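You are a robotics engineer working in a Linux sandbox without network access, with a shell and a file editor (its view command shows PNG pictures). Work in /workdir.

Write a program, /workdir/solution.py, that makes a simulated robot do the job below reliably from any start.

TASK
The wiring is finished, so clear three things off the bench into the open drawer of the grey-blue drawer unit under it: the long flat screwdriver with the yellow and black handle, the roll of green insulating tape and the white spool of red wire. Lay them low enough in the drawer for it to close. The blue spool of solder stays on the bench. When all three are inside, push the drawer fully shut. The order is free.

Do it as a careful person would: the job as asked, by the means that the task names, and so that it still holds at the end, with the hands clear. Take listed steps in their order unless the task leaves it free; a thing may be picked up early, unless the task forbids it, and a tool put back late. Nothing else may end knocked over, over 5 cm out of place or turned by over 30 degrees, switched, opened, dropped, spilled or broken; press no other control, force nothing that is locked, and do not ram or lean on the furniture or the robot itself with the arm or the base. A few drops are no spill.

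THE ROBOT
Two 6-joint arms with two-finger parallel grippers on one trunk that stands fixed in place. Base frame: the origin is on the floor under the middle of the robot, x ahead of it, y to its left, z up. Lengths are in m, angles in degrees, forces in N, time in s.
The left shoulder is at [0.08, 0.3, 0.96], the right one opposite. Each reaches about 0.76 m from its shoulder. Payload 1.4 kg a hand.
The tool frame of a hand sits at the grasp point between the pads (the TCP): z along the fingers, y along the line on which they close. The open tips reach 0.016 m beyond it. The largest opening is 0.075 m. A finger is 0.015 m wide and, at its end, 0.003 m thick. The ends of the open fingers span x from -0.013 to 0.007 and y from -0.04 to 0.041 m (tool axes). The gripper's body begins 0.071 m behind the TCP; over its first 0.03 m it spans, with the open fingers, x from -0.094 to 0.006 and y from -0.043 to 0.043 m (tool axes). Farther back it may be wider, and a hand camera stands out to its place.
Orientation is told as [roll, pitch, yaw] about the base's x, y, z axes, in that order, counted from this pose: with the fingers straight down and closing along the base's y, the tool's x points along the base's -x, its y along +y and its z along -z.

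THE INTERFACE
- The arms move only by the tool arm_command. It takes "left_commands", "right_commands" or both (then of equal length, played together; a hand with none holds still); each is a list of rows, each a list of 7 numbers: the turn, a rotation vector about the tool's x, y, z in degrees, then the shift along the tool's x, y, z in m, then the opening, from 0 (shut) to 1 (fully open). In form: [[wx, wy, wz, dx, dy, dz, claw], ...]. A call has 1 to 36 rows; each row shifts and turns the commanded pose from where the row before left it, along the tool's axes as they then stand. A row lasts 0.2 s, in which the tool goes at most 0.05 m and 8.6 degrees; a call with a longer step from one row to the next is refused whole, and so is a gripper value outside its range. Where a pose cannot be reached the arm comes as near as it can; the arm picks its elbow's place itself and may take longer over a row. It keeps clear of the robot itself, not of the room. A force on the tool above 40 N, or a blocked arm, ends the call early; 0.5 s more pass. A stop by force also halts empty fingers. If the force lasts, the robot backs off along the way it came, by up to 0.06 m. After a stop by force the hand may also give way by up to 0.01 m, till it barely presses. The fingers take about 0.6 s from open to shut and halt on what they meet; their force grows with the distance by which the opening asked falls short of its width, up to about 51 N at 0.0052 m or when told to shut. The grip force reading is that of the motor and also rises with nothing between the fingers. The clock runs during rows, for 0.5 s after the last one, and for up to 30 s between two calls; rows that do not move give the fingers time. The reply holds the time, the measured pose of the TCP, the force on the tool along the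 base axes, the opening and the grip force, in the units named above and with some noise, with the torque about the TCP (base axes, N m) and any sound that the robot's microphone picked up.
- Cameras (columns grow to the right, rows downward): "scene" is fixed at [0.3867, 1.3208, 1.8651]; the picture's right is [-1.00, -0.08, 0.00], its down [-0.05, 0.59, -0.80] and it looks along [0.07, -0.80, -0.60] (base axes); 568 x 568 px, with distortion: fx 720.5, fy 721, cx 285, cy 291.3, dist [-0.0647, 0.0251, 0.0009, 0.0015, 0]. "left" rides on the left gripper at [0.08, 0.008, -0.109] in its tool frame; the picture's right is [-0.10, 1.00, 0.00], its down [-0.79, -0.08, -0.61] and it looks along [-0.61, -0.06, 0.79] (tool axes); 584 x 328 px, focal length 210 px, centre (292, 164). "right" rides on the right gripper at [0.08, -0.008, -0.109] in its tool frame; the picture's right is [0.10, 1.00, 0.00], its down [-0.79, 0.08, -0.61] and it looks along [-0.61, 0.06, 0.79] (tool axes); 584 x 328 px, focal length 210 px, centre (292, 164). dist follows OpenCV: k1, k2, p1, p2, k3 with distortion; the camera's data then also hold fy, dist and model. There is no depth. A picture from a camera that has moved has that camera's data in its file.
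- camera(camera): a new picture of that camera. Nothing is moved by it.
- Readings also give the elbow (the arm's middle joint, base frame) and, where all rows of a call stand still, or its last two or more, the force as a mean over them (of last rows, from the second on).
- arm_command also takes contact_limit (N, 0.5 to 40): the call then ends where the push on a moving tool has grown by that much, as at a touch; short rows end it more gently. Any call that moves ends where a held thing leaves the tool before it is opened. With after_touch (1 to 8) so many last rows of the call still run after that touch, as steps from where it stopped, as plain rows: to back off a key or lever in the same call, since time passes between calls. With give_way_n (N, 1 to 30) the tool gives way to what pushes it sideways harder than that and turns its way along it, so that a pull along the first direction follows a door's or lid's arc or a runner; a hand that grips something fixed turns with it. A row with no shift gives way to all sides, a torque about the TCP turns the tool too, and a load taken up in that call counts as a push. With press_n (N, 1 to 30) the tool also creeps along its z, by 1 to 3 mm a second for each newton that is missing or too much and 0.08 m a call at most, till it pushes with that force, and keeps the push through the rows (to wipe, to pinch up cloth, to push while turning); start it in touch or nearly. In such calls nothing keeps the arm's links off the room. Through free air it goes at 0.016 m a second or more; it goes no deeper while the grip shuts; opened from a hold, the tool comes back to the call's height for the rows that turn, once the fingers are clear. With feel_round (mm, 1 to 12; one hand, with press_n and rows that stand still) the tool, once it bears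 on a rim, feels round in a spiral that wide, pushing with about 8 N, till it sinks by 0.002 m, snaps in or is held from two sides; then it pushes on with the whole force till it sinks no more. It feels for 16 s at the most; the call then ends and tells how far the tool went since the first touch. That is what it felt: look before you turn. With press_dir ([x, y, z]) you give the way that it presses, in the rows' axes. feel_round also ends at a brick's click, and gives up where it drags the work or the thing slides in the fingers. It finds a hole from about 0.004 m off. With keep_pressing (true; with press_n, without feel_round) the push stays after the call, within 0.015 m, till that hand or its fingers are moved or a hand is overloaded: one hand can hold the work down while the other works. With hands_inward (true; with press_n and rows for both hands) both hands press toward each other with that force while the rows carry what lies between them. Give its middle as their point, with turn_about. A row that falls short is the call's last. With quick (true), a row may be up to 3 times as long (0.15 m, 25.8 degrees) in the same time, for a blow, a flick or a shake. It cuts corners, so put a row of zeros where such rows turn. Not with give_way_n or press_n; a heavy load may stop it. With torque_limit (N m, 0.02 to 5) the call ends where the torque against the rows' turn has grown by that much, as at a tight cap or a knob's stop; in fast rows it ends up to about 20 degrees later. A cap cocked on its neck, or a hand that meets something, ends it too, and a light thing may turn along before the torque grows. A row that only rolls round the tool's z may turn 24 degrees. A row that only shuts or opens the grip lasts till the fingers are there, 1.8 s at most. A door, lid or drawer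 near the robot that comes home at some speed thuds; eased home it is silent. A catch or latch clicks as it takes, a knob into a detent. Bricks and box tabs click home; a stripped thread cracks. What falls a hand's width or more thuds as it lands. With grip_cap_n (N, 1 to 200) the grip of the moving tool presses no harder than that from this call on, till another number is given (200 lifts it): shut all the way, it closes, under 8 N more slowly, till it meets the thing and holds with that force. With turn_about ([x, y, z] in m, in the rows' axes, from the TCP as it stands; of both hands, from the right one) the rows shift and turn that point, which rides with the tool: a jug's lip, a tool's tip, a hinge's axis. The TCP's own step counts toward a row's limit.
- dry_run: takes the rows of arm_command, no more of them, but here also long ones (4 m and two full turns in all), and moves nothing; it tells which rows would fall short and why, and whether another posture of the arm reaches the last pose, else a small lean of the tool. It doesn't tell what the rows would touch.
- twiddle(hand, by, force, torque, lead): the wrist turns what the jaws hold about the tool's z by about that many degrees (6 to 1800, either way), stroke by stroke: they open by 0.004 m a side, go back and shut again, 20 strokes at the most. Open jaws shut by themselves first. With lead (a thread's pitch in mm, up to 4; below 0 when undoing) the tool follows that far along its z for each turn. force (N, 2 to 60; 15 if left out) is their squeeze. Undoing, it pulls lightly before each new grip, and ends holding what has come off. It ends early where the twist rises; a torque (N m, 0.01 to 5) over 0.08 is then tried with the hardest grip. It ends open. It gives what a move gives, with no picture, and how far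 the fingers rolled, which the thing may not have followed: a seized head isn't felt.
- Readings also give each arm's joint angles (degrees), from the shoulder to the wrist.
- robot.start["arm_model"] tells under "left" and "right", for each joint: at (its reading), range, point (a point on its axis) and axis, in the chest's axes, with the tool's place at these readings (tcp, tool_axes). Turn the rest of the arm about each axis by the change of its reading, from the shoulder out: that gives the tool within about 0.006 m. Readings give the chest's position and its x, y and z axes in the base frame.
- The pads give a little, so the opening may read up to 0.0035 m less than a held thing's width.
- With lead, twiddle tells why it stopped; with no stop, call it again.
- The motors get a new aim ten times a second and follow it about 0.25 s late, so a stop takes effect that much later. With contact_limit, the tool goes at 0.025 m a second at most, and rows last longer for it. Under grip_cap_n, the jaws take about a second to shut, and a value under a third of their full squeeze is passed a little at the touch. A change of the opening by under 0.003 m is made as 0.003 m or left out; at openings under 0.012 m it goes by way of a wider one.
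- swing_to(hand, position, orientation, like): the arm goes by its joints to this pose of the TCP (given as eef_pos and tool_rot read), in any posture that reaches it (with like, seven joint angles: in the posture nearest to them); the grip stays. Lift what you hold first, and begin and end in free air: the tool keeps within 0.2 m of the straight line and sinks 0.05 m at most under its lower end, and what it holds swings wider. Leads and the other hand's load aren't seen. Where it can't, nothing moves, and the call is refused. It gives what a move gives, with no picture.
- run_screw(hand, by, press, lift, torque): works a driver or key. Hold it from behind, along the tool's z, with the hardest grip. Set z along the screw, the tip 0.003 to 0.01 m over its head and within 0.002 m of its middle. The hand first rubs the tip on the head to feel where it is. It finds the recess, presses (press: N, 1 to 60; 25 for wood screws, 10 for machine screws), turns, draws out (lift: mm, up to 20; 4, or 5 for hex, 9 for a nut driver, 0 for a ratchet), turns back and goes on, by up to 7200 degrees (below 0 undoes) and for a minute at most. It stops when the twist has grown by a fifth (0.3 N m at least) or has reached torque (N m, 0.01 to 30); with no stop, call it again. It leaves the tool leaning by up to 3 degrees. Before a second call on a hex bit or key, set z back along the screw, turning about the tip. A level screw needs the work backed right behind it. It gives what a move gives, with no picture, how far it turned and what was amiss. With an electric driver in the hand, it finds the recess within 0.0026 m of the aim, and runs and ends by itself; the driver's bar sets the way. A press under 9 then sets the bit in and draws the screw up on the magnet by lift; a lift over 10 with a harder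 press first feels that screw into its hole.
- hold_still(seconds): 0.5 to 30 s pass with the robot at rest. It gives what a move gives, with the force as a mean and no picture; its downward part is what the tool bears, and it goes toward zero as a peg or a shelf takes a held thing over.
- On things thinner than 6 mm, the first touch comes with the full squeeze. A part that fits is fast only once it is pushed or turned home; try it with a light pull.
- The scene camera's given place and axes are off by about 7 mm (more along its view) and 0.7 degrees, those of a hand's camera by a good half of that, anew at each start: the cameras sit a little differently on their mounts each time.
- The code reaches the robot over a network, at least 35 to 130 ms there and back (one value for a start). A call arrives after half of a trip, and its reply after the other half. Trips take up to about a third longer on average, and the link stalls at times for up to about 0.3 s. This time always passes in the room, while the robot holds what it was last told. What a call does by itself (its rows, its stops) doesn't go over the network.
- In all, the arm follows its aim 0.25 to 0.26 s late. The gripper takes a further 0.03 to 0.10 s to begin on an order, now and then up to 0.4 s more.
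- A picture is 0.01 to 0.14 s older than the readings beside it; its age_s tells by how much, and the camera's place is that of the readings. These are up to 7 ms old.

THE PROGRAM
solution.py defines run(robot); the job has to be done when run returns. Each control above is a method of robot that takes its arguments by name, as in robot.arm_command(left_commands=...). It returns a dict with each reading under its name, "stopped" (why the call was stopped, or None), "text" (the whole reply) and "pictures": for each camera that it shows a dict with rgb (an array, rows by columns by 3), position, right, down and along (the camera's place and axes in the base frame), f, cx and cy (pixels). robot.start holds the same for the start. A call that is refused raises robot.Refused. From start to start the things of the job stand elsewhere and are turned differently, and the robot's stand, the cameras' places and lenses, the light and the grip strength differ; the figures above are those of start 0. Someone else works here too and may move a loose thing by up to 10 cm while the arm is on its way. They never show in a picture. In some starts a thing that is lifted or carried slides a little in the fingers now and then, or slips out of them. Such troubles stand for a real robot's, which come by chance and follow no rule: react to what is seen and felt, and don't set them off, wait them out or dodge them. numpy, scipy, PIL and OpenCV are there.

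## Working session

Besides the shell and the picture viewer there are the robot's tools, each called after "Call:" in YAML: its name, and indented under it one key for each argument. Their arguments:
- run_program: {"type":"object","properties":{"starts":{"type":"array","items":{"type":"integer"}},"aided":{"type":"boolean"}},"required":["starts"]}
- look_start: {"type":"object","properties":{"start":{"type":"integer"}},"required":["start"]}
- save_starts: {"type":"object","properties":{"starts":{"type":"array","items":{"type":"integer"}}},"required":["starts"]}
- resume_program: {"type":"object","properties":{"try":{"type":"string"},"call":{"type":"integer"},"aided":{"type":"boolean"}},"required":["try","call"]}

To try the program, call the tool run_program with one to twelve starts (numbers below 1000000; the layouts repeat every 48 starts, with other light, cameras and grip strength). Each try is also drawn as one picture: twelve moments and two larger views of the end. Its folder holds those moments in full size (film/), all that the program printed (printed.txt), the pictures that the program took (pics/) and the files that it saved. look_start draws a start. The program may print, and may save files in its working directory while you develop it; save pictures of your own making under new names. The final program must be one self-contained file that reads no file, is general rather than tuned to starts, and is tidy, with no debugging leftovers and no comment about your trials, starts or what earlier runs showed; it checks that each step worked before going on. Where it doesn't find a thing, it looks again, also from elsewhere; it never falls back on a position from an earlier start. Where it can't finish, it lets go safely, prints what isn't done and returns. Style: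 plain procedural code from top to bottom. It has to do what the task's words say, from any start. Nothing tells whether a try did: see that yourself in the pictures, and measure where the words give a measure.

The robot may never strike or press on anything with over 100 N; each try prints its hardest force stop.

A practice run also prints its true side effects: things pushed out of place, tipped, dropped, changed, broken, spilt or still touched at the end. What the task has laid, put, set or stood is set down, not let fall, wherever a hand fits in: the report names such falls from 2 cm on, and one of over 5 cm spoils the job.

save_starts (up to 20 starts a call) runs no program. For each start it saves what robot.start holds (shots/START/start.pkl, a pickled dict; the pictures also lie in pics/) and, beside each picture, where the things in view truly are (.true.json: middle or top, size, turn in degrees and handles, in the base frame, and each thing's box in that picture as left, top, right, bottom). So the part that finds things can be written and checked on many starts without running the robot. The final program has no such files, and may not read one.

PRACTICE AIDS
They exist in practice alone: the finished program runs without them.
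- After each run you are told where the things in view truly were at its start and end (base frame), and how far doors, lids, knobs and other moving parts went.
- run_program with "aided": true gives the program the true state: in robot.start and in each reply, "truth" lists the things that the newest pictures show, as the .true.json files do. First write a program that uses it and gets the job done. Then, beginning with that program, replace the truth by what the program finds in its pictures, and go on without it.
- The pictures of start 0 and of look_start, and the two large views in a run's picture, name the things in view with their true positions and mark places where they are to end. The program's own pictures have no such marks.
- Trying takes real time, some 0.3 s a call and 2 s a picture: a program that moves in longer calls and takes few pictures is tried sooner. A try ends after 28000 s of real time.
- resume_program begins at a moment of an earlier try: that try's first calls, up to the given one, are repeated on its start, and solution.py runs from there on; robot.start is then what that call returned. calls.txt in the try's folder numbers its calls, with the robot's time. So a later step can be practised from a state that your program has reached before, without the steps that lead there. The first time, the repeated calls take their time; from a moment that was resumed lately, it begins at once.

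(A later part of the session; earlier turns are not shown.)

View /workdir/pics/hands.jpg

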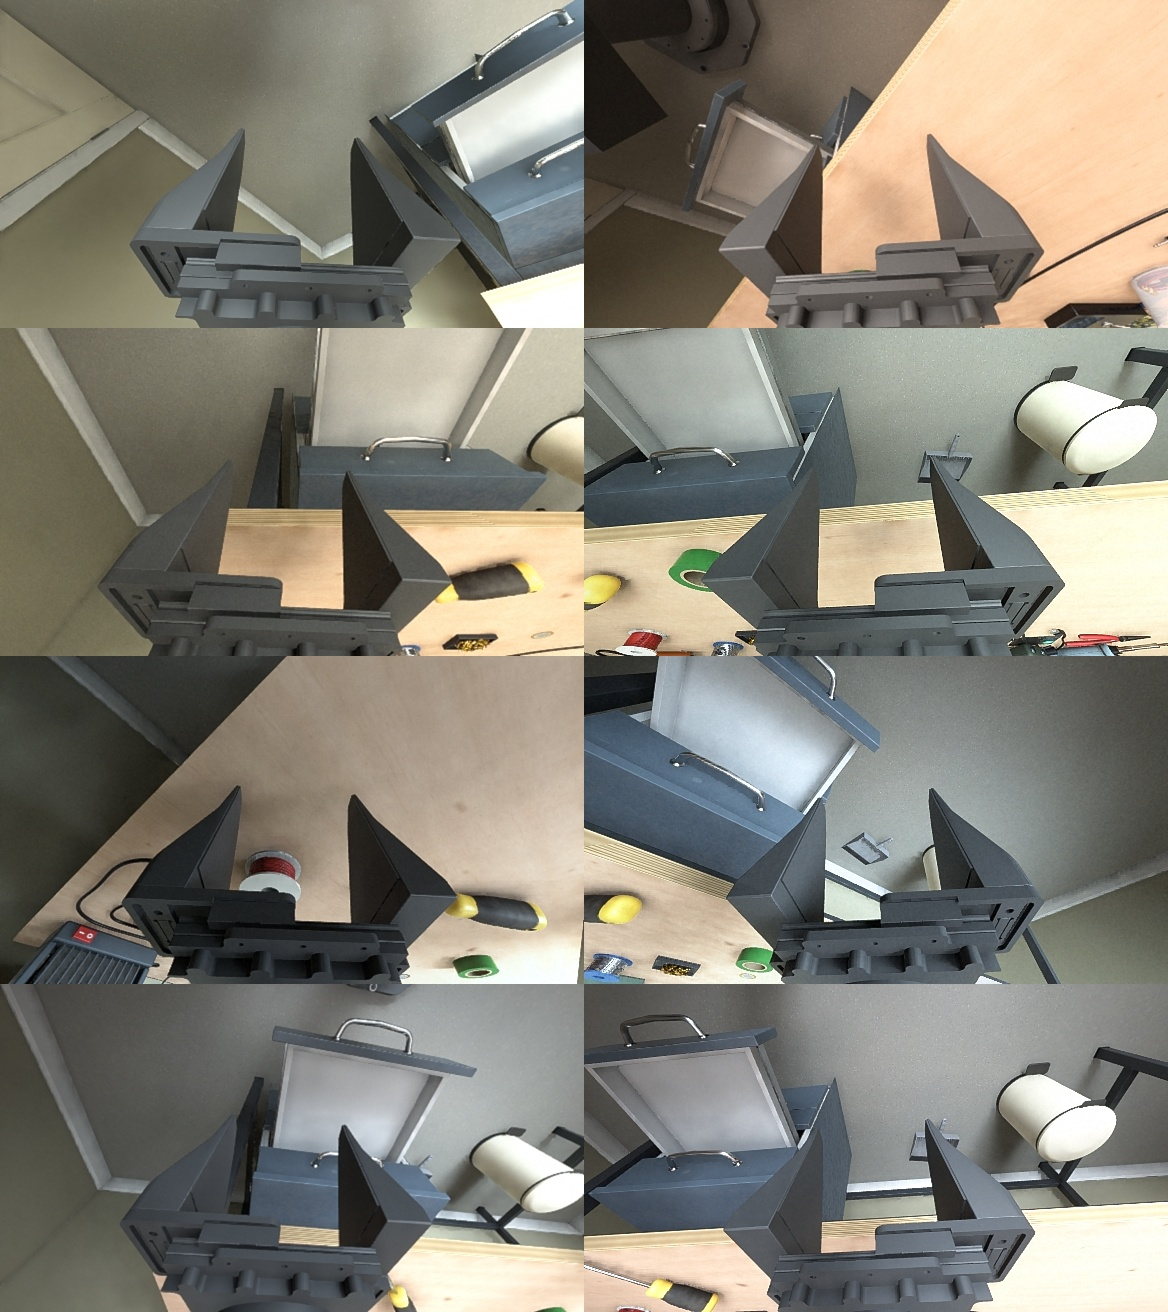

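```bash
cd /workdir; python3 - <<'E'
import cv2,pickle,numpy as np
ims=[]
for i in (3,6,24,20):
    d=pickle.load(open(f'shots/{i}/start.pkl','rb'))
    ims.append(cv2.resize(d['pictures']['scene']['rgb'][:,:,::-1],None,fx=1.4,fy=1.4,interpolation=cv2.INTER_CUBIC))
cv2.imwrite('pics/a.jpg',np.vstack([np.hstack(ims[:2]),np.hstack(ims[2:])]))
E
```

```text
(no output)
```

View /workdir/pics/a.jpg

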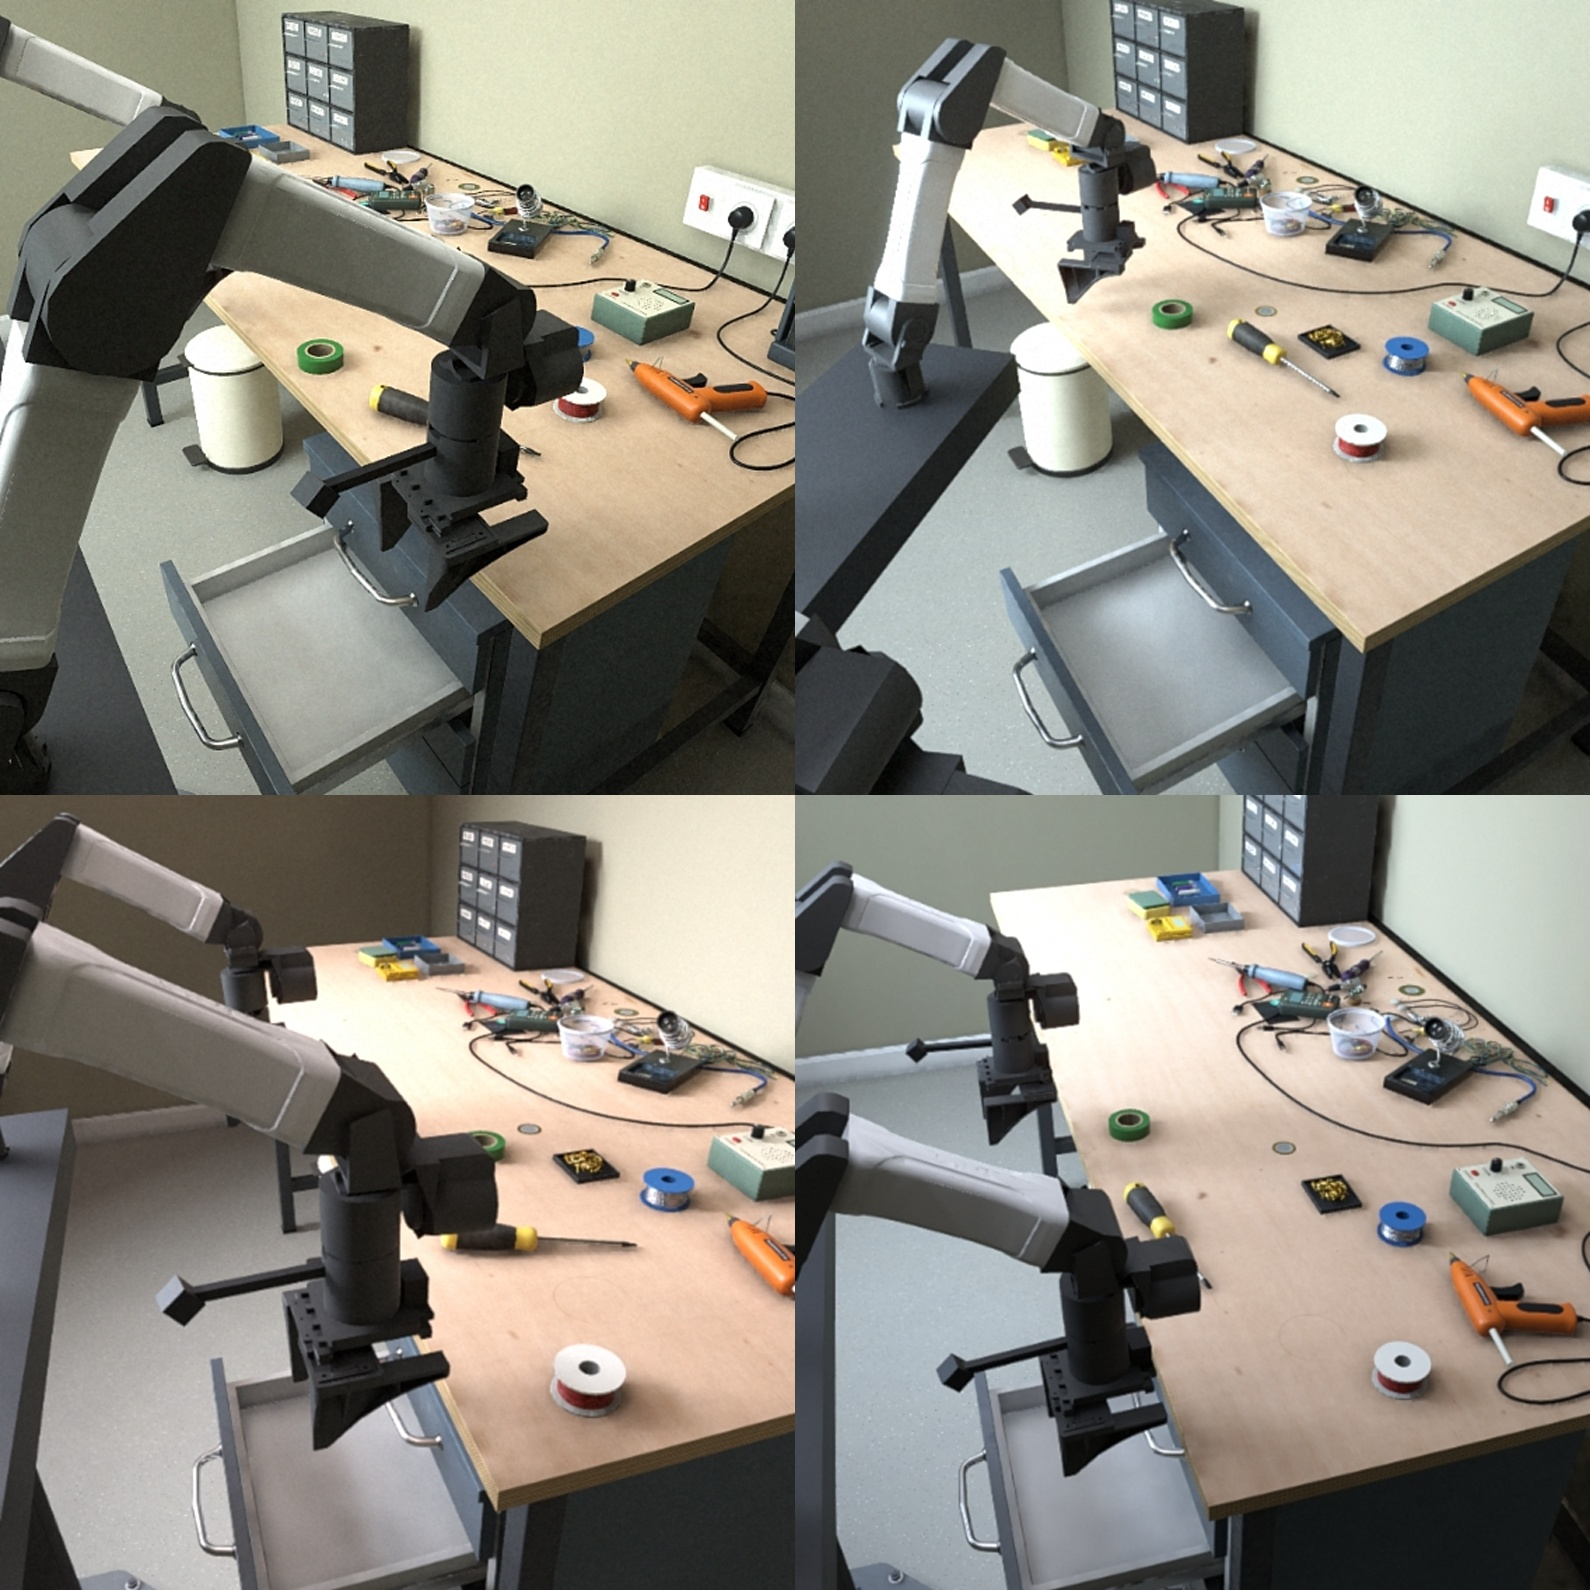

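```bash
cd /workdir; cat > common.py <<'E'
import pickle,json,numpy as np,cv2
from scipy.spatial.transform import Rotation as Rot
from scipy.optimize import least_squares
def load(i):
    d=pickle.load(open(f'/workdir/shots/{i}/start.pkl','rb'))
    T={};B={}
    for c in ('scene','left','right'):
        B[c]={}
        for t in json.load(open(f'/workdir/shots/{i}/pics/000_{c}.true.json'))['things']:
            T.setdefault(t['name'],t)
            if 'box' in t: B[c][t['name']]=t['box']
    a=np.radians(T['second drawer inside']['yaw']+90)
    h=np.array(T['second drawer']['handles'][0]); h[2]=0
    return d,T,B,(h,Rot.from_euler('z',a).as_matrix())
def proj(p,P,dr=None,dp=None):
    R=np.array([p['right'],p['down'],p['along']])
    if dr is not None: R=R@Rot.from_rotvec(dr).as_matrix().T
    c=(np.atleast_2d(P)-p['position']-(0 if dp is None else dp))@R.T
    x=c[:,0]/c[:,2];y=c[:,1]/c[:,2]
    if 'dist' in p:
        k1,k2,p1,p2,k3=p['dist'];r=x*x+y*y;k=1+k1*r+k2*r*r+k3*r**3
        x,y=x*k+2*p1*x*y+p2*(r+2*x*x),y*k+p1*(r+2*y*y)+2*p2*x*y
    return np.stack([p['cx']+p['f']*x,p['cy']+p.get('fy',p['f'])*y],1)
def grid(im,x0,y0,x1,y1,s=4,step=10,gamma=1):
    c=im[y0:y1,x0:x1,::-1]
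    c=(255*(c/255.)**gamma).astype(np.uint8)
    c=cv2.resize(c,None,fx=s,fy=s,interpolation=cv2.INTER_CUBIC)
    for x in range((x0//step+1)*step,x1,step):
        X=int((x-x0+.5)*s); cv2.line(c,(X,0),(X,6),(0,255,255),1)
        if x%(2*step)==0: cv2.putText(c,str(x),(X-12,18),0,.4,(0,255,255),1)
    for y in range((y0//step+1)*step,y1,step):
        Y=int((y-y0+.5)*s); cv2.line(c,(0,Y),(6,Y),(0,255,255),1)
        if y%(2*step)==0: cv2.putText(c,str(y),(8,Y+4),0,.4,(0,255,255),1)
    return c
E
python3 - <<'E'
from common import *
d,T,B,F=load(6)
a=grid(d['pictures']['scene']['rgb'],130,280,450,568,s=4,gamma=.7)
cv2.imwrite('pics/a.png',a)
d,T,B,F=load(5)
a=grid(d['pictures']['scene']['rgb'],180,320,440,540,s=5,gamma=.6)
cv2.imwrite('pics/b.png',a)
E
```

```text
(no output)
```

View /workdir/pics/a.png

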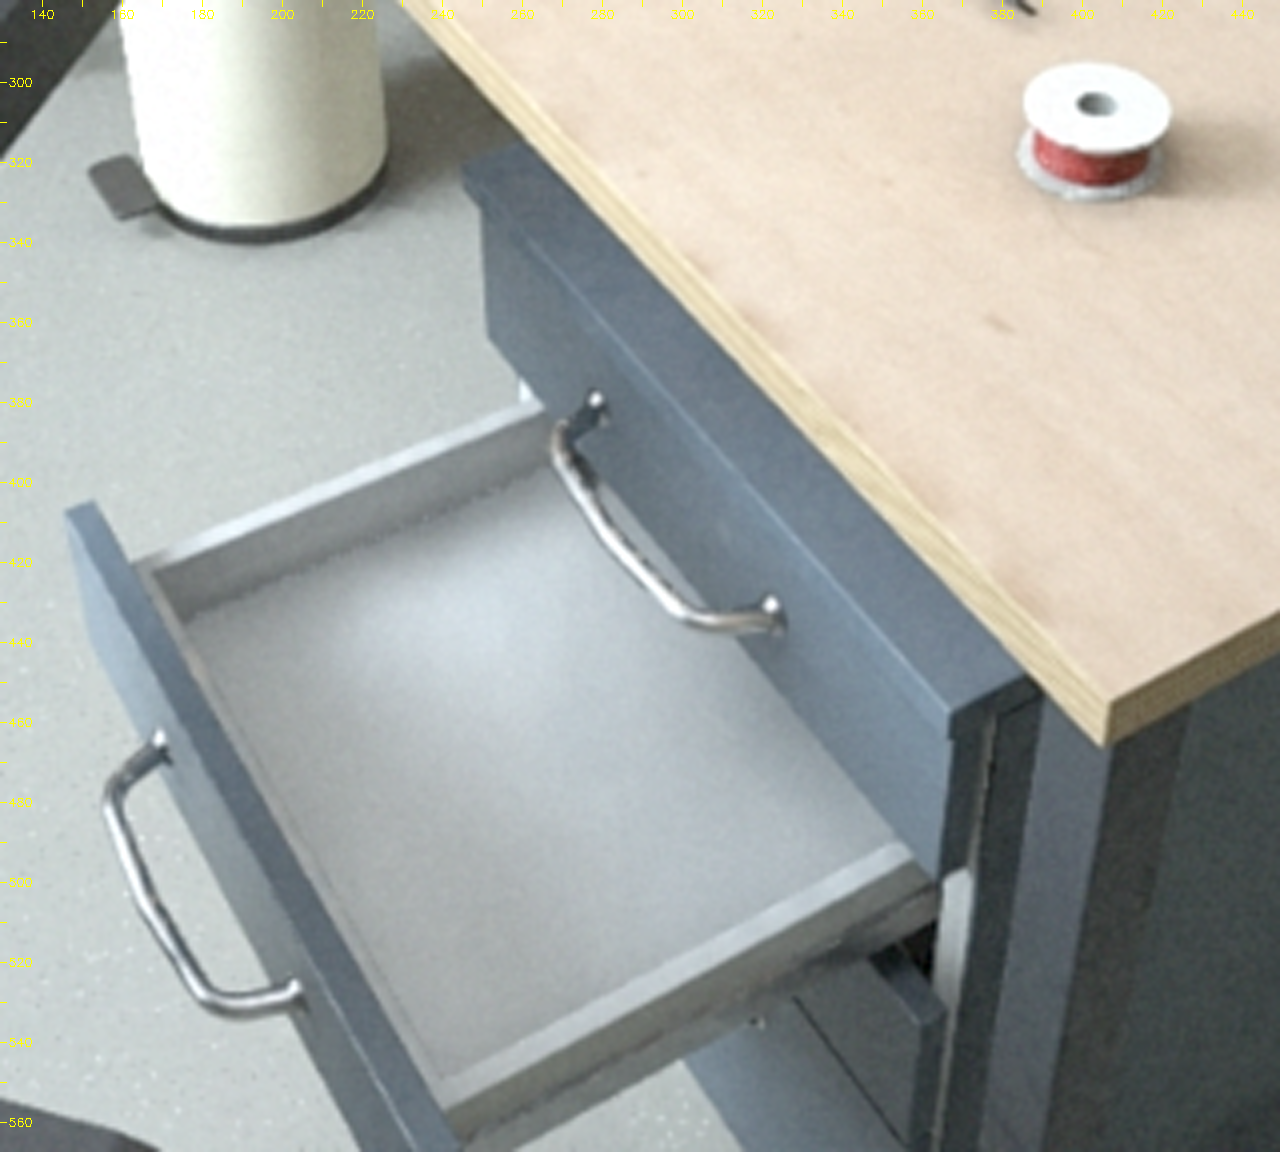

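View /workdir/pics/b.png

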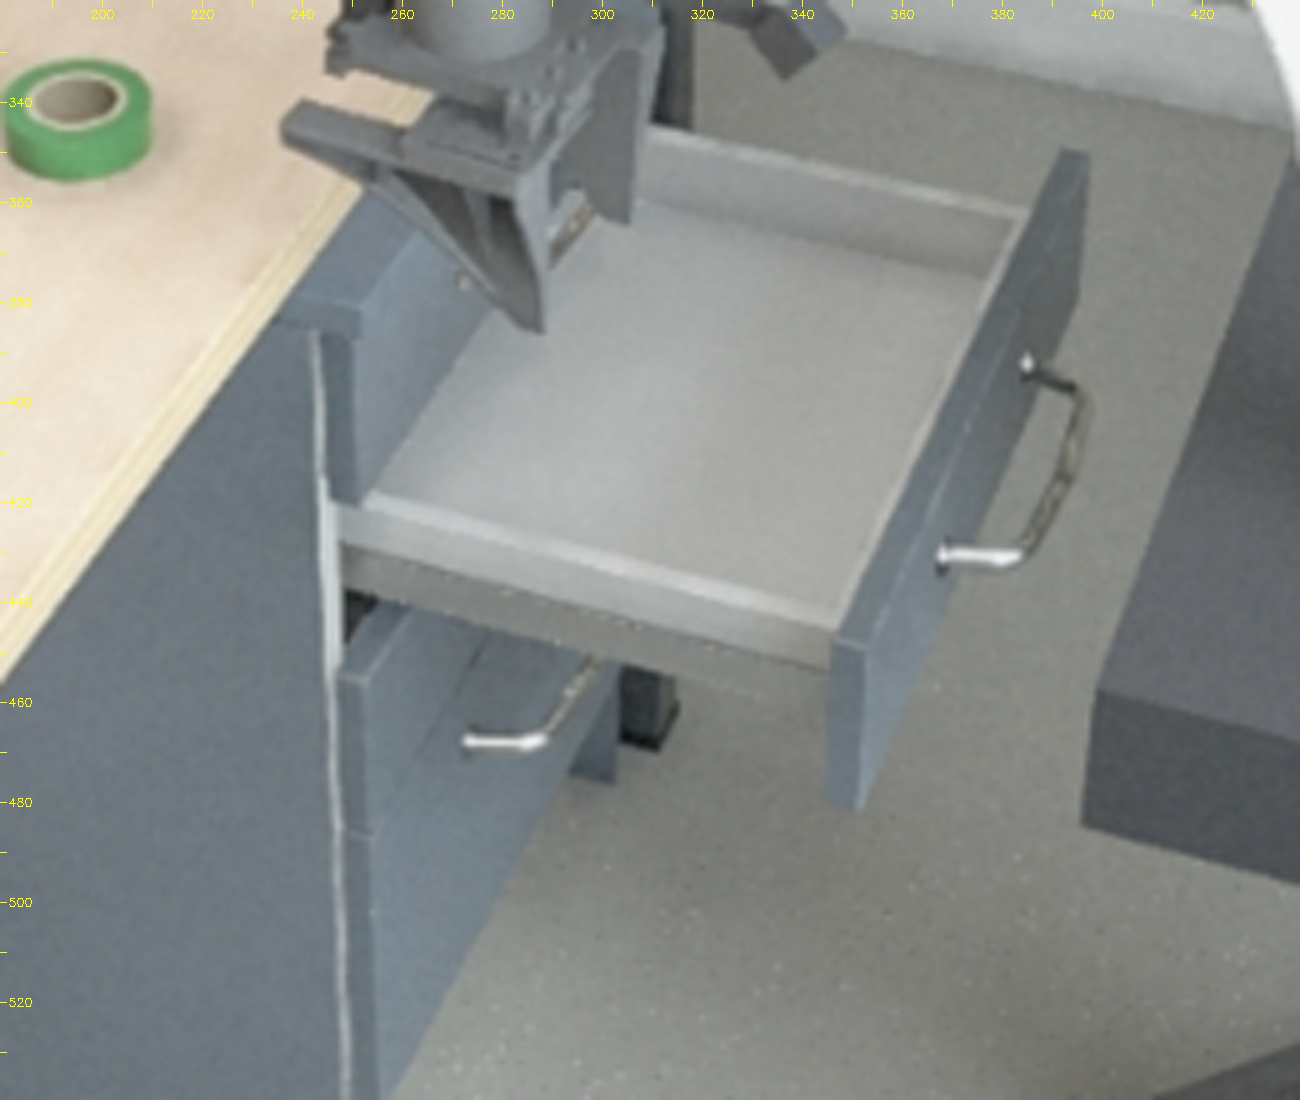

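```bash
cd /workdir; cat > fit0.py <<'E'
from common import *
names='xf tf wf zt zb zw xc wc zc xb yb zbb hy'.split()
x0=[.04,.018,.2,.57,.47,.55,.29,.2,.69,.23,-.3,.83,.07]
def pts(q,T6,T5,F6,F5):
    xf,tf,wf,zt,zb,zw,xc,wc,zc,xb,yb,zbb,hy=q
    loc=lambda t,F,z:list((F[1].T@(np.array(t['centre'])-F[0]))[:2])+[z]
    A=[((xf,wf,zt),(66,512)),((xf+tf,wf,zt),(93,501)),((xf,wf,zb),(88,655)),((.07,.1655,zw),(152,570)),((.07,-.1655,zw),(440,1090)),
    ((xf,hy,.52),(160,745)),((xf,-hy,.52),(295,997)),((xf+.25,hy,.626),(597,408)),((xf+.25,-hy,.626),(772,614)),((xc,wc,zc),(463,168)),((xc,-wc,zc),(950,712)),
    ((xf+.25,wf,zb+.106),(489,338)),((xf+.25,-wf,zb+.106),(938,885)),((xf+.25,-wf,zt-.106),(920,1022)),((xb,yb,.85),(1111,703)),((xb,yb,zbb),(1104,746)),(loc(T6['spool of red wire'],F6,.878),(1097,104))]
    B=[((xf,-wf,zt),(1089,153)),((xf+tf,-wf,zt),(1064,148)),((xf,wf,zt),(868,645)),((xf+tf,wf,zt),(836,638)),((xf,wf,zb),(860,810)),((xf,-hy,.52),(1027,367)),((xf,hy,.52),(943,557)),
    ((xc,wc,zc),(360,310)),((xf+.25,wf,zb+.106),(358,502)),((xf+.25,wf,zt-.106),(368,678)),((xf+.25,hy,.414),(467,742)),(loc(T5['insulating tape'],F5,.869),(77,100)),((.07,-.1655,zw),(1015,222))]
    return A,B
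d6,T6,_,F6=load(6);d5,T5,_,F5=load(5)
def res(x):
    A,B=pts(x[:13],T6,T5,F6,F5);r=[]
    for L,d,F,o,s,c in ((A,d6,F6,(130,280),4,x[13:19]),(B,d5,F5,(180,320),5,x[19:25])):
        P=np.array([a for a,b in L])@F[1].T+F[0]; u=np.array([b for a,b in L])/s+o-.5
        r+=list((proj(d['pictures']['scene'],P,c[:3],c[3:])-u).ravel()/.7)+list(c[:3]/.012)+list(c[3:]/.01)
    return r
s=least_squares(res,x0+[0]*12)
print(dict(zip(names,s.x.round(4).tolist())),s.x[13:].round(4),np.round(s.fun,1))
E
python3 fit0.py
```

```text
{'xf': 0.0423, 'tf': 0.0162, 'wf': 0.2056, 'zt': 0.5814, 'zb': 0.4775, 'zw': 0.555, 'xc': 0.2841, 'wc': 0.2115, 'zc': 0.7023, 'xb': 0.2456, 'yb': -0.3331, 'zbb': 0.8292, 'hy': 0.0854} [ 0.0108  0.0159  0.0056  0.0134 -0.0028 -0.0157 -0.0261 -0.0358 -0.0126
 -0.0084  0.0306 -0.0695] [ -1.8  -1.7  -0.7  -1.8   0.7  -3.2  -2.    1.   -1.2  -3.1   0.5   0.8
   3.    5.8   0.    0.3   4.2   4.7  -0.5  -0.6  -1.   -1.4   0.6   0.5
  -0.9  -3.4   0.1   0.3  -0.   -0.    0.    0.   -0.9   1.6   0.9   1.3
   0.5   1.3  -0.3  -1.6  -1.    2.   -2.4   2.    3.2  -2.6   2.3  -2.8
   4.    1.1   0.3   3.7   0.3   6.8  -1.1   2.1  -0.2   4.8  -0.    6.1
  -1.  -28.   -4.5   2.    0.    2.8  -2.2  -3.   -1.   -0.8   3.1  -7. ]
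```

```bash
cd /workdir; sed -i 's/,((xf+.25,hy,.414),(467,742))//' fit0.py; sed -i "s/s=least_squares(res,x0+\[0\]\*12)/s=least_squares(res,x0+[0]*12,loss='soft_l1')/" fit0.py; python3 fit0.py
```

```text
{'xf': 0.0405, 'tf': 0.0164, 'wf': 0.206, 'zt': 0.5717, 'zb': 0.469, 'zw': 0.5461, 'xc': 0.2853, 'wc': 0.2107, 'zc': 0.6952, 'xb': 0.2453, 'yb': -0.331, 'zbb': 0.8288, 'hy': 0.0798} [-0.0033  0.0111  0.0023  0.007   0.0055 -0.007   0.01    0.004   0.0068
  0.001   0.004  -0.0009] [-2.   0.1 -0.9 -0.2  0.5 -3.  -1.1  1.9  0.5 -1.2  1.3  0.9  0.9  0.2
  1.1 -0.4  1.1 -0.3  0.6 -0.4 -0.2  0.4 -0.4  0.7 -1.8 -0.9 -1.   1.8
  0.   0.  -0.  -0.   0.1  0.  -0.3  0.9  0.2  0.7  0.6 -0.7  0.8  0.3
 -0.5 -0.1  0.7  0.  -0.1 -0.6 -0.2  0.2 -0.5 -0.4 -0.6  0.1  0.2 -0.1
  0.8  0.9 -0.4 -0.  -0.4 -0.1  0.4 -0.   0.8  0.3  0.6  0.1  0.4 -0.1]
```

```bash
cd /workdir; cat > grip0.py <<'E'
from common import *
out=[]
for i,h in ((24,'right'),(22,'right'),(18,'left'),(3,'right')):
    d,T,B,F=load(i);p=d['pictures']['scene'];m=d['arm_model'][h]
    R=np.array(m['tool_axes']);t=np.array(m['tcp'])+[0,0,.96]
    # correct the camera turn from boxes
    P=[];U=[]
    for n in ('spool of red wire','insulating tape','new brass piezo disc'):
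        if n in B['scene']:
            b=B['scene'][n];P.append(T[n]['centre']);U.append([(b[0]+b[2]-1)/2,(b[1]+b[3]-1)/2])
    s=least_squares(lambda c:np.r_[(proj(p,P,c[:3],c[3:])-U).ravel(),c[:3]/.008,c[3:]/.005],np.zeros(6),loss='cauchy').x
    c=proj(p,t-.12*R[2],s[:3],s[3:])[0].astype(int)
    x0,y0=max(c[0]-110,0),max(c[1]-120,0);S=3.6
    im=grid(np.pad(p['rgb'],((0,200),(0,200),(0,0))),x0,y0,x0+220,y0+220,s=S,gamma=.45)
    def pr(Q): return ((proj(p,t+np.array(Q,float)@R,s[:3],s[3:])-[x0,y0]+.5)*S).astype(int)
    def line(a,b,col):
        u=pr([a,b]);cv2.line(im,tuple(map(int,u[0])),tuple(map(int,u[1])),col,1,cv2.LINE_AA)
    line([0,-.04,.016],[0,.04,.016],(0,0,255));line([0,0,0],[0,0,-.07],(0,0,255))
    for z in (-.071,-.101):
        q=[[-.094,-.043,z],[.006,-.043,z],[.006,.043,z],[-.094,.043,z]]
        for k in range(4): line(q[k],q[k-1],(0,255,0))
    line([-.0435,0,-.07],[-.0435,0,-.24],(255,0,0))
    line([-.0435,0,-.1665],[-.125,0,-.1665],(255,0,255))
    u=pr([[.08,.008*(1 if h=='left' else -1),-.109]])[0];cv2.circle(im,tuple(map(int,u)),4,(0,255,255),1)
    out.append(im)
cv2.imwrite('pics/a.jpg',np.vstack([np.hstack(out[:2]),np.hstack(out[2:])]))
E
python3 grip0.py
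```

```text
(no output)
```

View /workdir/pics/a.jpg

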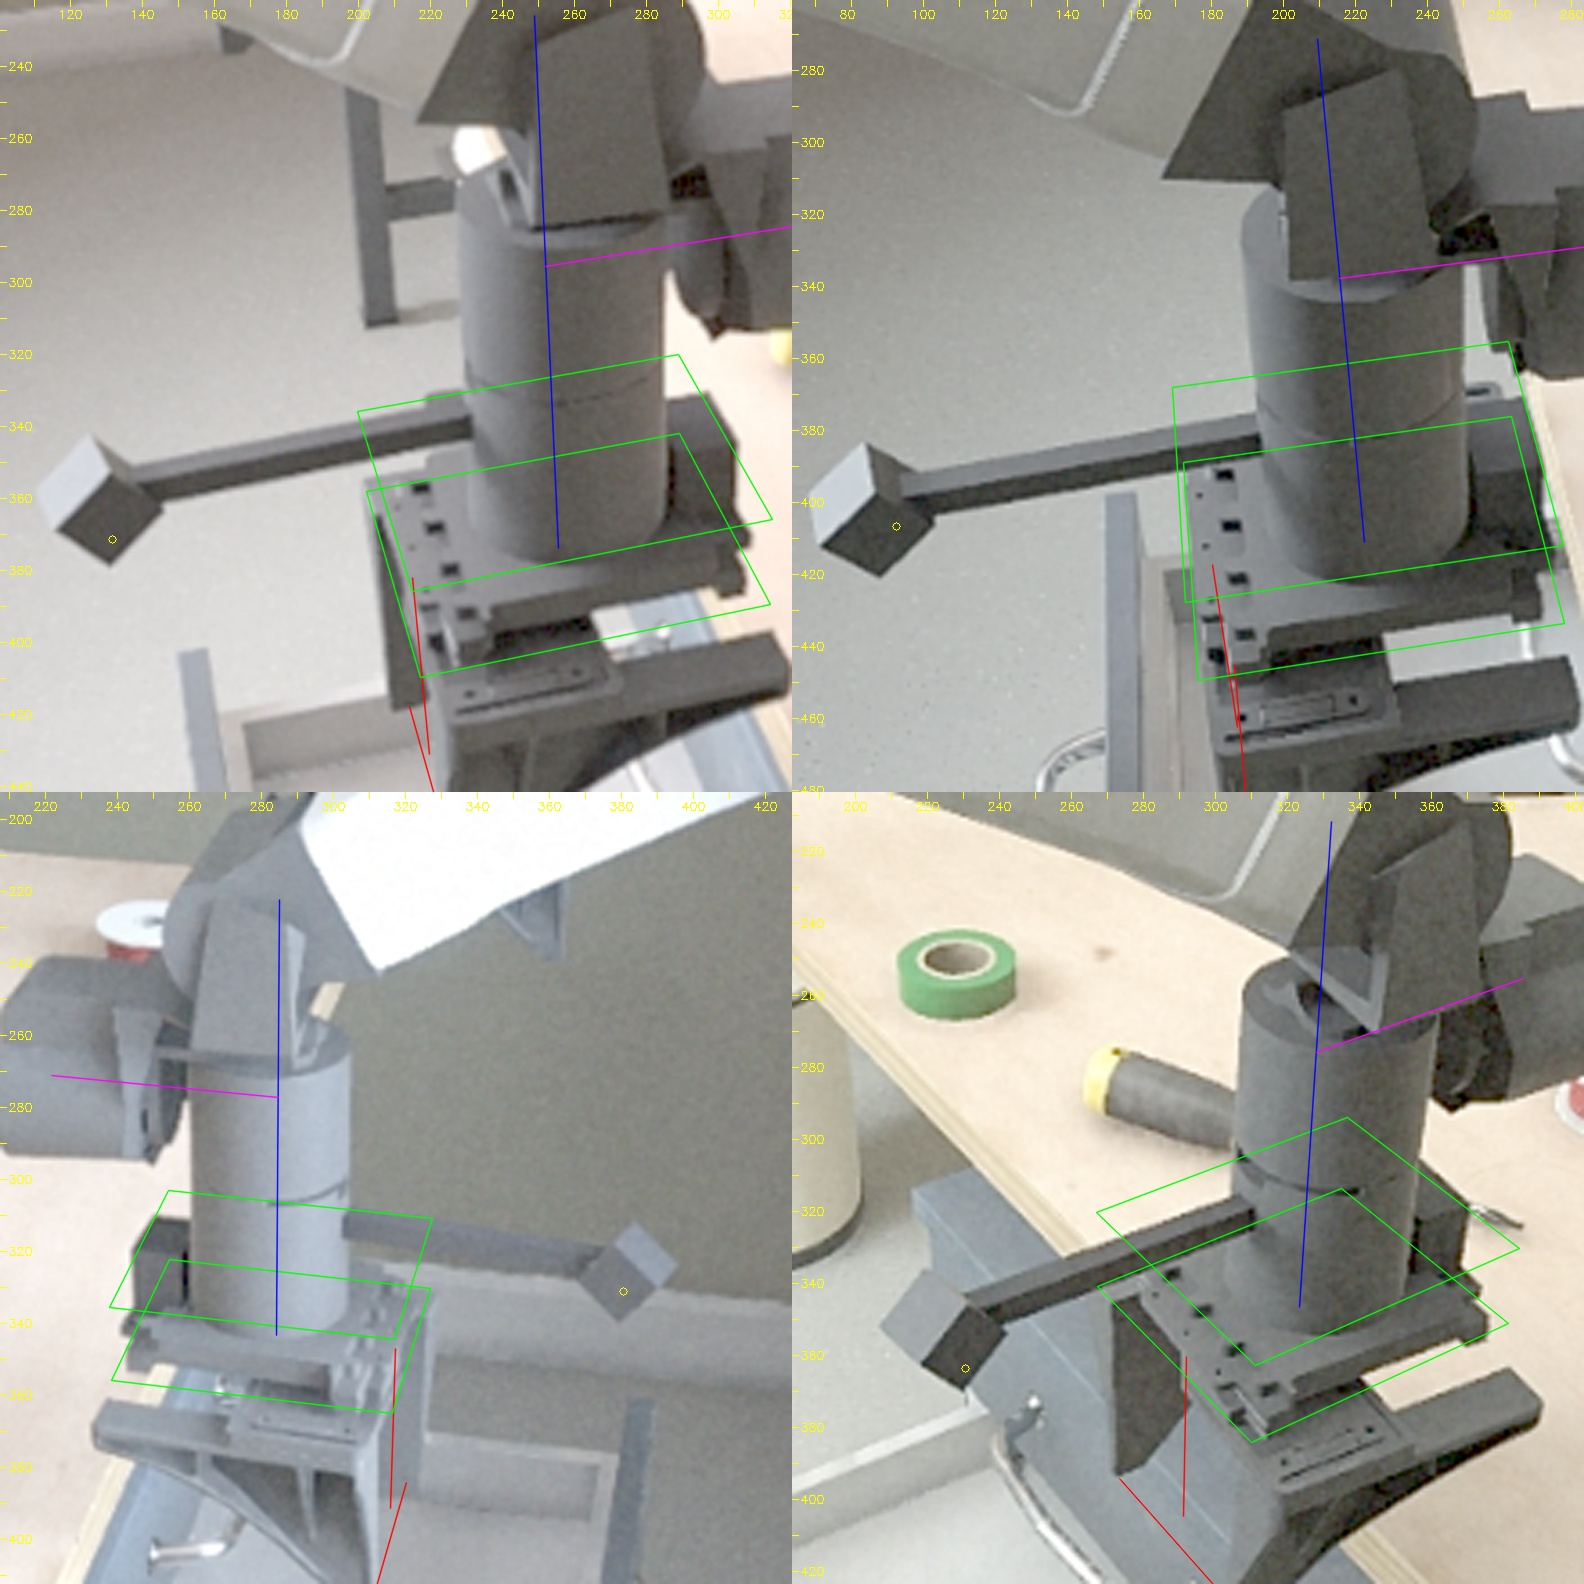

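```bash
cd /workdir; cat > kin.py <<'E'
import numpy as np
from scipy.spatial.transform import Rotation as Rot
SIDE={'left':1,'right':-1}
UPPER,FORE,LINK5,HAND,OFFSET=0.264,0.2523,0.0738,0.1665,0.0435
DOWN=np.diag([-1.,1,-1])
LO=np.array([-148,-88,2,-88,2,-118.]);HI=np.array([173,118,175,88,178,118.])
def tool(heading,tilt,bank=0,roll=0):
    a=np.stack(np.broadcast_arrays(heading,-np.asarray(tilt),bank),-1).astype(float)
    R=Rot.from_euler('ZYX',a,degrees=True).as_matrix()@DOWN
    return R@Rot.from_euler('z',np.asarray(roll,float),degrees=True).as_matrix()
def ik(hand,p,R):
    s=SIDE[hand]
    x,z=R[...,0],R[...,2]
    W=p-HAND*z-OFFSET*x-[0.06,0.3*s,0.96]
    az=np.arctan2(W[...,1],W[...,0])
    e=np.stack([np.cos(az),np.sin(az),0*az],-1);n=np.stack([-np.sin(az),np.cos(az),0*az],-1)
    ze,zn=(z*e).sum(-1),(z*n).sum(-1)
    pitch=np.arctan2(ze,-z[...,2])
    r=np.hypot(W[...,0],W[...,1])-0.02-LINK5*np.sin(pitch);h=W[...,2]+LINK5*np.cos(pitch)
    d=np.hypot(r,h)
    bend=np.arccos(np.clip((d*d-UPPER**2-FORE**2)/(2*UPPER*FORE),-1,1))
    up=np.arctan2(r,h)-np.arctan2(FORE*np.sin(bend),UPPER+FORE*np.cos(bend))
    a6=e*np.cos(pitch)[...,None]+np.array([0,0,1.])*np.sin(pitch)[...,None]
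    roll=np.arctan2((R[...,1]*a6).sum(-1),-(x*a6).sum(-1))
    q=np.degrees(np.stack([-s*az,up,bend,np.pi-pitch-up-bend,np.pi/2+s*np.arcsin(zn),s*roll],-1))+[0,0,13.75,-13.75,0,0]
    return q,d
E
cat > k1.py <<'E'
from common import *; from kin import *
for i in (0,1,3):
    d,T,B,F=load(i)
    for h in ('left','right'):
        R=Rot.from_euler('xyz',d[h+'_tool_rot'],degrees=True).as_matrix()@DOWN
        q,dd=ik(h,np.array(d[h+'_eef_pos']),R); print(h,q.round(1),d[h+'_joint angles'],dd, abs(R.T-d['arm_model'][h]['tool_axes']).max())
H,Tt,Bk=[a.ravel() for a in np.meshgrid(np.arange(-180,180,5),np.arange(-30,80,2),[0],indexing='ij')]
for i in range(48):
    d,T,B,F=load(i);row=[]
    for n in ('spool of red wire','insulating tape','flat screwdriver'):
        t=T[n];best=(99,)
        for h in ('left','right'):
            if n[0]=='f':
                p=np.array(t['handles'][0]); h_,t_,b_=[a.ravel() for a in np.meshgrid(t['yaw']+np.array([0,180]),np.arange(-30,80,2),np.arange(-20,21,5),indexing='ij')]
            else: p=np.array(t['centre'])+[0,0,.005];h_,t_,b_=H,Tt,Bk
            R=tool(h_,t_,b_);q,dd=ik(h,p,R)
            ok=(dd<.508)&(q>LO+4).all(1)&(q<HI-4).all(1)
            c=np.where(ok,abs(t_)+.3*abs(b_),99);k=c.argmin()
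            r=np.hypot(p[0]-.06,p[1]-.3*SIDE[h]); az=np.degrees(np.arctan2(p[1]-.3*SIDE[h],p[0]-.06))
            if c[k]<best[0] or len(best)==1: best=(c[k],f"{h[0]} r={r:.3f} tilt={t_[k] if c[k]<99 else 99:3.0f} b={b_[k]:3.0f} off={(h_[k]-az+180)%360-180:4.0f}")
        row.append(best[1])
    print(f'{i:2d}',' | '.join(row))
E
python3 k1.py
```

```text
left [ 0.1 26.6 93.3 59.9 90.4  0.2] [0.1, 26.7, 0.0, 93.1, 60.0, 90.4, -0.2] 0.3968674754300048 0.0004885325774184697
right [-0.3 26.6 93.4 59.7 90.4  0.2] [-0.3, 26.7, 0.0, 93.3, 59.7, 90.4, -0.2] 0.3965919705565911 0.00048183940422068705
left [-62.1  24.4  97.1  58.4  90.6  61.9] [-62.0, 24.6, 0.0, 97.0, 58.4, 90.6, -61.8] 0.38558718244540474 0.0004905185019137936
right [-0.2 26.6 93.5 59.5 90.5  0.2] [-0.2, 26.7, 0.0, 93.3, 59.7, 90.5, -0.2] 0.39633458143695377 0.0008265354983739356
left [-0.3 26.5 92.9 61.5 90.3  0.3] [-0.3, 26.6, 0.0, 92.8, 61.5, 90.3, -0.3] 0.3980972287297104 0.0006
right [-0.2 26.6 93.5 59.7 90.4  0.3] [-0.2, 26.7, 0.0, 93.3, 59.8, 90.4, -0.3] 0.39635683461395693 0.0006812177657347634
 0 r r=0.571 tilt=-22 b=  0 off=-122 | l r=0.561 tilt=-18 b=  0 off=-121 | l r=0.561 tilt=  0 b= 15 off=-100
 1 l r=0.725 tilt= 66 b=  0 off=  -7 | l r=0.454 tilt=  0 b=  0 off=-118 | l r=0.562 tilt=  8 b= 20 off= -54
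 2 r r=0.534 tilt= -6 b=  0 off=-119 | l r=0.538 tilt= -6 b=  0 off=-119 | r r=0.643 tilt= 38 b=-20 off=  42
 3 r r=0.692 tilt= 56 b=  0 off= -11 | l r=0.505 tilt=  0 b=  0 off=-116 | r r=0.539 tilt=  0 b= 10 off= -85
 4 r r=0.581 tilt= 28 b=  0 off=  -9 | l r=0.677 tilt= 52 b=  0 off= -15 | r r=0.632 tilt= 38 b= 10 off= -15
 5 r r=0.680 tilt= 52 b=  0 off=  -8 | l r=0.570 tilt=-22 b=  0 off=-121 | r r=0.603 tilt= 26 b= 20 off= -39
 6 l r=0.595 tilt= 32 b=  0 off= -14 | l r=0.414 tilt=  0 b=  0 off=-115 | l r=0.489 tilt=  0 b=  0 off= 114
 7 r r=0.531 tilt= -4 b=  0 off=-117 | l r=0.584 tilt= 30 b=  0 off= -23 | r r=0.585 tilt= 18 b= 20 off= -48
 8 r r=0.554 tilt=-16 b=  0 off= 121 | l r=0.708 tilt= 60 b=  0 off=  -9 | l r=0.618 tilt= 36 b=  5 off= -19
 9 r r=0.486 tilt=  0 b=  0 off=-116 | l r=0.597 tilt= 32 b=  0 off= -13 | r r=0.675 tilt= 50 b=-20 off=  53
10 r r=0.566 tilt=-20 b=  0 off= 121 | l r=0.630 tilt= 40 b=  0 off= -13 | l r=0.766 tilt= 99 b=-20 off= 122
11 r r=0.574 tilt=-26 b=  0 off= 121 | l r=0.560 tilt=-20 b=  0 off=-122 | l r=0.552 tilt= 22 b=  0 off=   6
12 r r=0.507 tilt=  0 b=  0 off=-118 | l r=0.500 tilt=  0 b=  0 off=-115 | l r=0.644 tilt= 44 b=  0 off= -17
13 r r=0.561 tilt=-20 b=  0 off=-120 | l r=0.669 tilt= 50 b=  0 off= -12 | l r=0.611 tilt= 30 b= 20 off= -23
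14 r r=0.529 tilt= -4 b=  0 off=-119 | l r=0.497 tilt=  0 b=  0 off=-115 | r r=0.609 tilt=-10 b=-20 off= 105
15 r r=0.442 tilt=  0 b=  0 off=-118 | l r=0.701 tilt= 58 b=  0 off= -10 | r r=0.522 tilt=  0 b=-15 off=  60
16 r r=0.487 tilt=  0 b=  0 off=-114 | l r=0.673 tilt= 50 b=  0 off=  -8 | r r=0.655 tilt= 68 b= 20 off= -76
17 r r=0.664 tilt= 48 b=  0 off= -10 | l r=0.623 tilt= 38 b=  0 off= -14 | l r=0.502 tilt=  0 b= 10 off= -52
18 r r=0.569 tilt=-24 b=  0 off=-120 | l r=0.571 tilt=-22 b=  0 off=-121 | l r=0.744 tilt= 99 b=-20 off= 133
19 r r=0.638 tilt= 42 b=  0 off= -12 | l r=0.603 tilt= 34 b=  0 off= -17 | l r=0.596 tilt= 26 b=-20 off=  25
20 r r=0.707 tilt= 60 b=  0 off= -10 | l r=0.540 tilt= -8 b=  0 off=-118 | l r=0.567 tilt= 10 b= 20 off= -52
21 r r=0.613 tilt= 36 b=  0 off= -12 | l r=0.549 tilt=-12 b=  0 off=-120 | l r=0.589 tilt= 18 b= 20 off= -50
22 r r=0.670 tilt= 50 b=  0 off=  -9 | l r=0.560 tilt=-20 b=  0 off=-118 | r r=0.691 tilt= 56 b=  0 off= -15
23 r r=0.608 tilt= 34 b=  0 off=  -6 | l r=0.598 tilt= 32 b=  0 off= -13 | l r=0.612 tilt= 26 b= 20 off= -61
24 r r=0.573 tilt= 26 b=  0 off=  -7 | l r=0.676 tilt= 52 b=  0 off= -15 | r r=0.608 tilt= 26 b= 20 off= -38
25 r r=0.648 tilt= 44 b=  0 off=  -7 | l r=0.667 tilt= 48 b=  0 off=  -4 | l r=0.656 tilt= 99 b=-20 off= -86
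26 r r=0.586 tilt=-30 b=  0 off=-122 | l r=0.452 tilt=  0 b=  0 off=-115 | l r=0.637 tilt= 42 b=  0 off=  11
27 r r=0.656 tilt= 46 b=  0 off= -10 | l r=0.649 tilt= 44 b=  0 off=  -9 | l r=0.572 tilt=  0 b=-15 off= 111
28 r r=0.591 tilt= 32 b=  0 off= -21 | l r=0.632 tilt= 40 b=  0 off= -11 | r r=0.678 tilt= 48 b=-20 off=  31
29 r r=0.624 tilt= 38 b=  0 off=  -8 | l r=0.646 tilt= 44 b=  0 off= -14 | l r=0.575 tilt= 12 b= 20 off= -57
30 l r=0.934 tilt= 99 b=  0 off=-144 | l r=0.690 tilt= 54 b=  0 off=   1 | r r=0.695 tilt= 56 b= -5 off=  17
31 r r=0.562 tilt=-20 b=  0 off=-120 | l r=0.522 tilt=  0 b=  0 off=-116 | l r=0.678 tilt= 60 b= 20 off= -62
32 r r=0.688 tilt= 54 b=  0 off=  -4 | l r=0.679 tilt= 52 b=  0 off=  -9 | l r=0.687 tilt= 52 b= 20 off= -41
33 r r=0.649 tilt= 44 b=  0 off= -10 | l r=0.538 tilt= -8 b=  0 off=-118 | r r=0.605 tilt= -2 b= 20 off=-108
34 r r=0.490 tilt=  0 b=  0 off=-116 | l r=0.602 tilt= 34 b=  0 off= -19 | l r=0.502 tilt=  0 b=-10 off=  47
35 r r=0.628 tilt= 40 b=  0 off= -14 | l r=0.624 tilt= 38 b=  0 off=  -9 | r r=0.725 tilt= 64 b= 20 off= -27
36 r r=0.566 tilt=-22 b=  0 off=-122 | l r=0.497 tilt=  0 b=  0 off=-114 | l r=0.636 tilt= 36 b= 20 off= -26
37 r r=0.694 tilt= 56 b=  0 off= -11 | l r=0.475 tilt=  0 b=  0 off=-115 | r r=0.624 tilt= 38 b=  0 off=   4
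38 r r=0.495 tilt=  0 b=  0 off=-117 | l r=0.467 tilt=  0 b=  0 off=-117 | r r=0.548 tilt=  4 b= 20 off= -51
39 r r=0.678 tilt= 52 b=  0 off= -12 | l r=0.488 tilt=  0 b=  0 off=-115 | r r=0.695 tilt= 56 b=-20 off=  44
40 r r=0.639 tilt= 42 b=  0 off= -10 | l r=0.527 tilt= -2 b=  0 off=-115 | r r=0.647 tilt= 42 b=-10 off=  16
41 r r=0.573 tilt= 26 b=  0 off=  -3 | l r=0.601 tilt= 32 b=  0 off=   0 | l r=0.801 tilt= 99 b=-20 off=-134
42 l r=0.543 tilt=-10 b=  0 off=-119 | l r=0.430 tilt=  0 b=  0 off=-119 | l r=0.476 tilt=  0 b=  0 off=-117
43 r r=0.514 tilt=  0 b=  0 off=-115 | l r=0.674 tilt= 50 b=  0 off=  -5 | l r=0.725 tilt= 64 b=-15 off=  19
44 r r=0.627 tilt= 40 b=  0 off= -18 | l r=0.675 tilt= 50 b=  0 off=  -4 | r r=0.607 tilt= 26 b= 20 off= -37
45 r r=0.644 tilt= 44 b=  0 off= -16 | l r=0.533 tilt= -6 b=  0 off=-120 | l r=0.612 tilt= 28 b=-20 off=  41
46 r r=0.575 tilt=-26 b=  0 off= 121 | l r=0.595 tilt= 32 b=  0 off= -17 | r r=0.534 tilt=  6 b= 20 off= -38
47 r r=0.674 tilt= 50 b=  0 off=  -6 | l r=0.533 tilt= -4 b=  0 off= 119 | l r=0.682 tilt= 99 b=-20 off= -88
```

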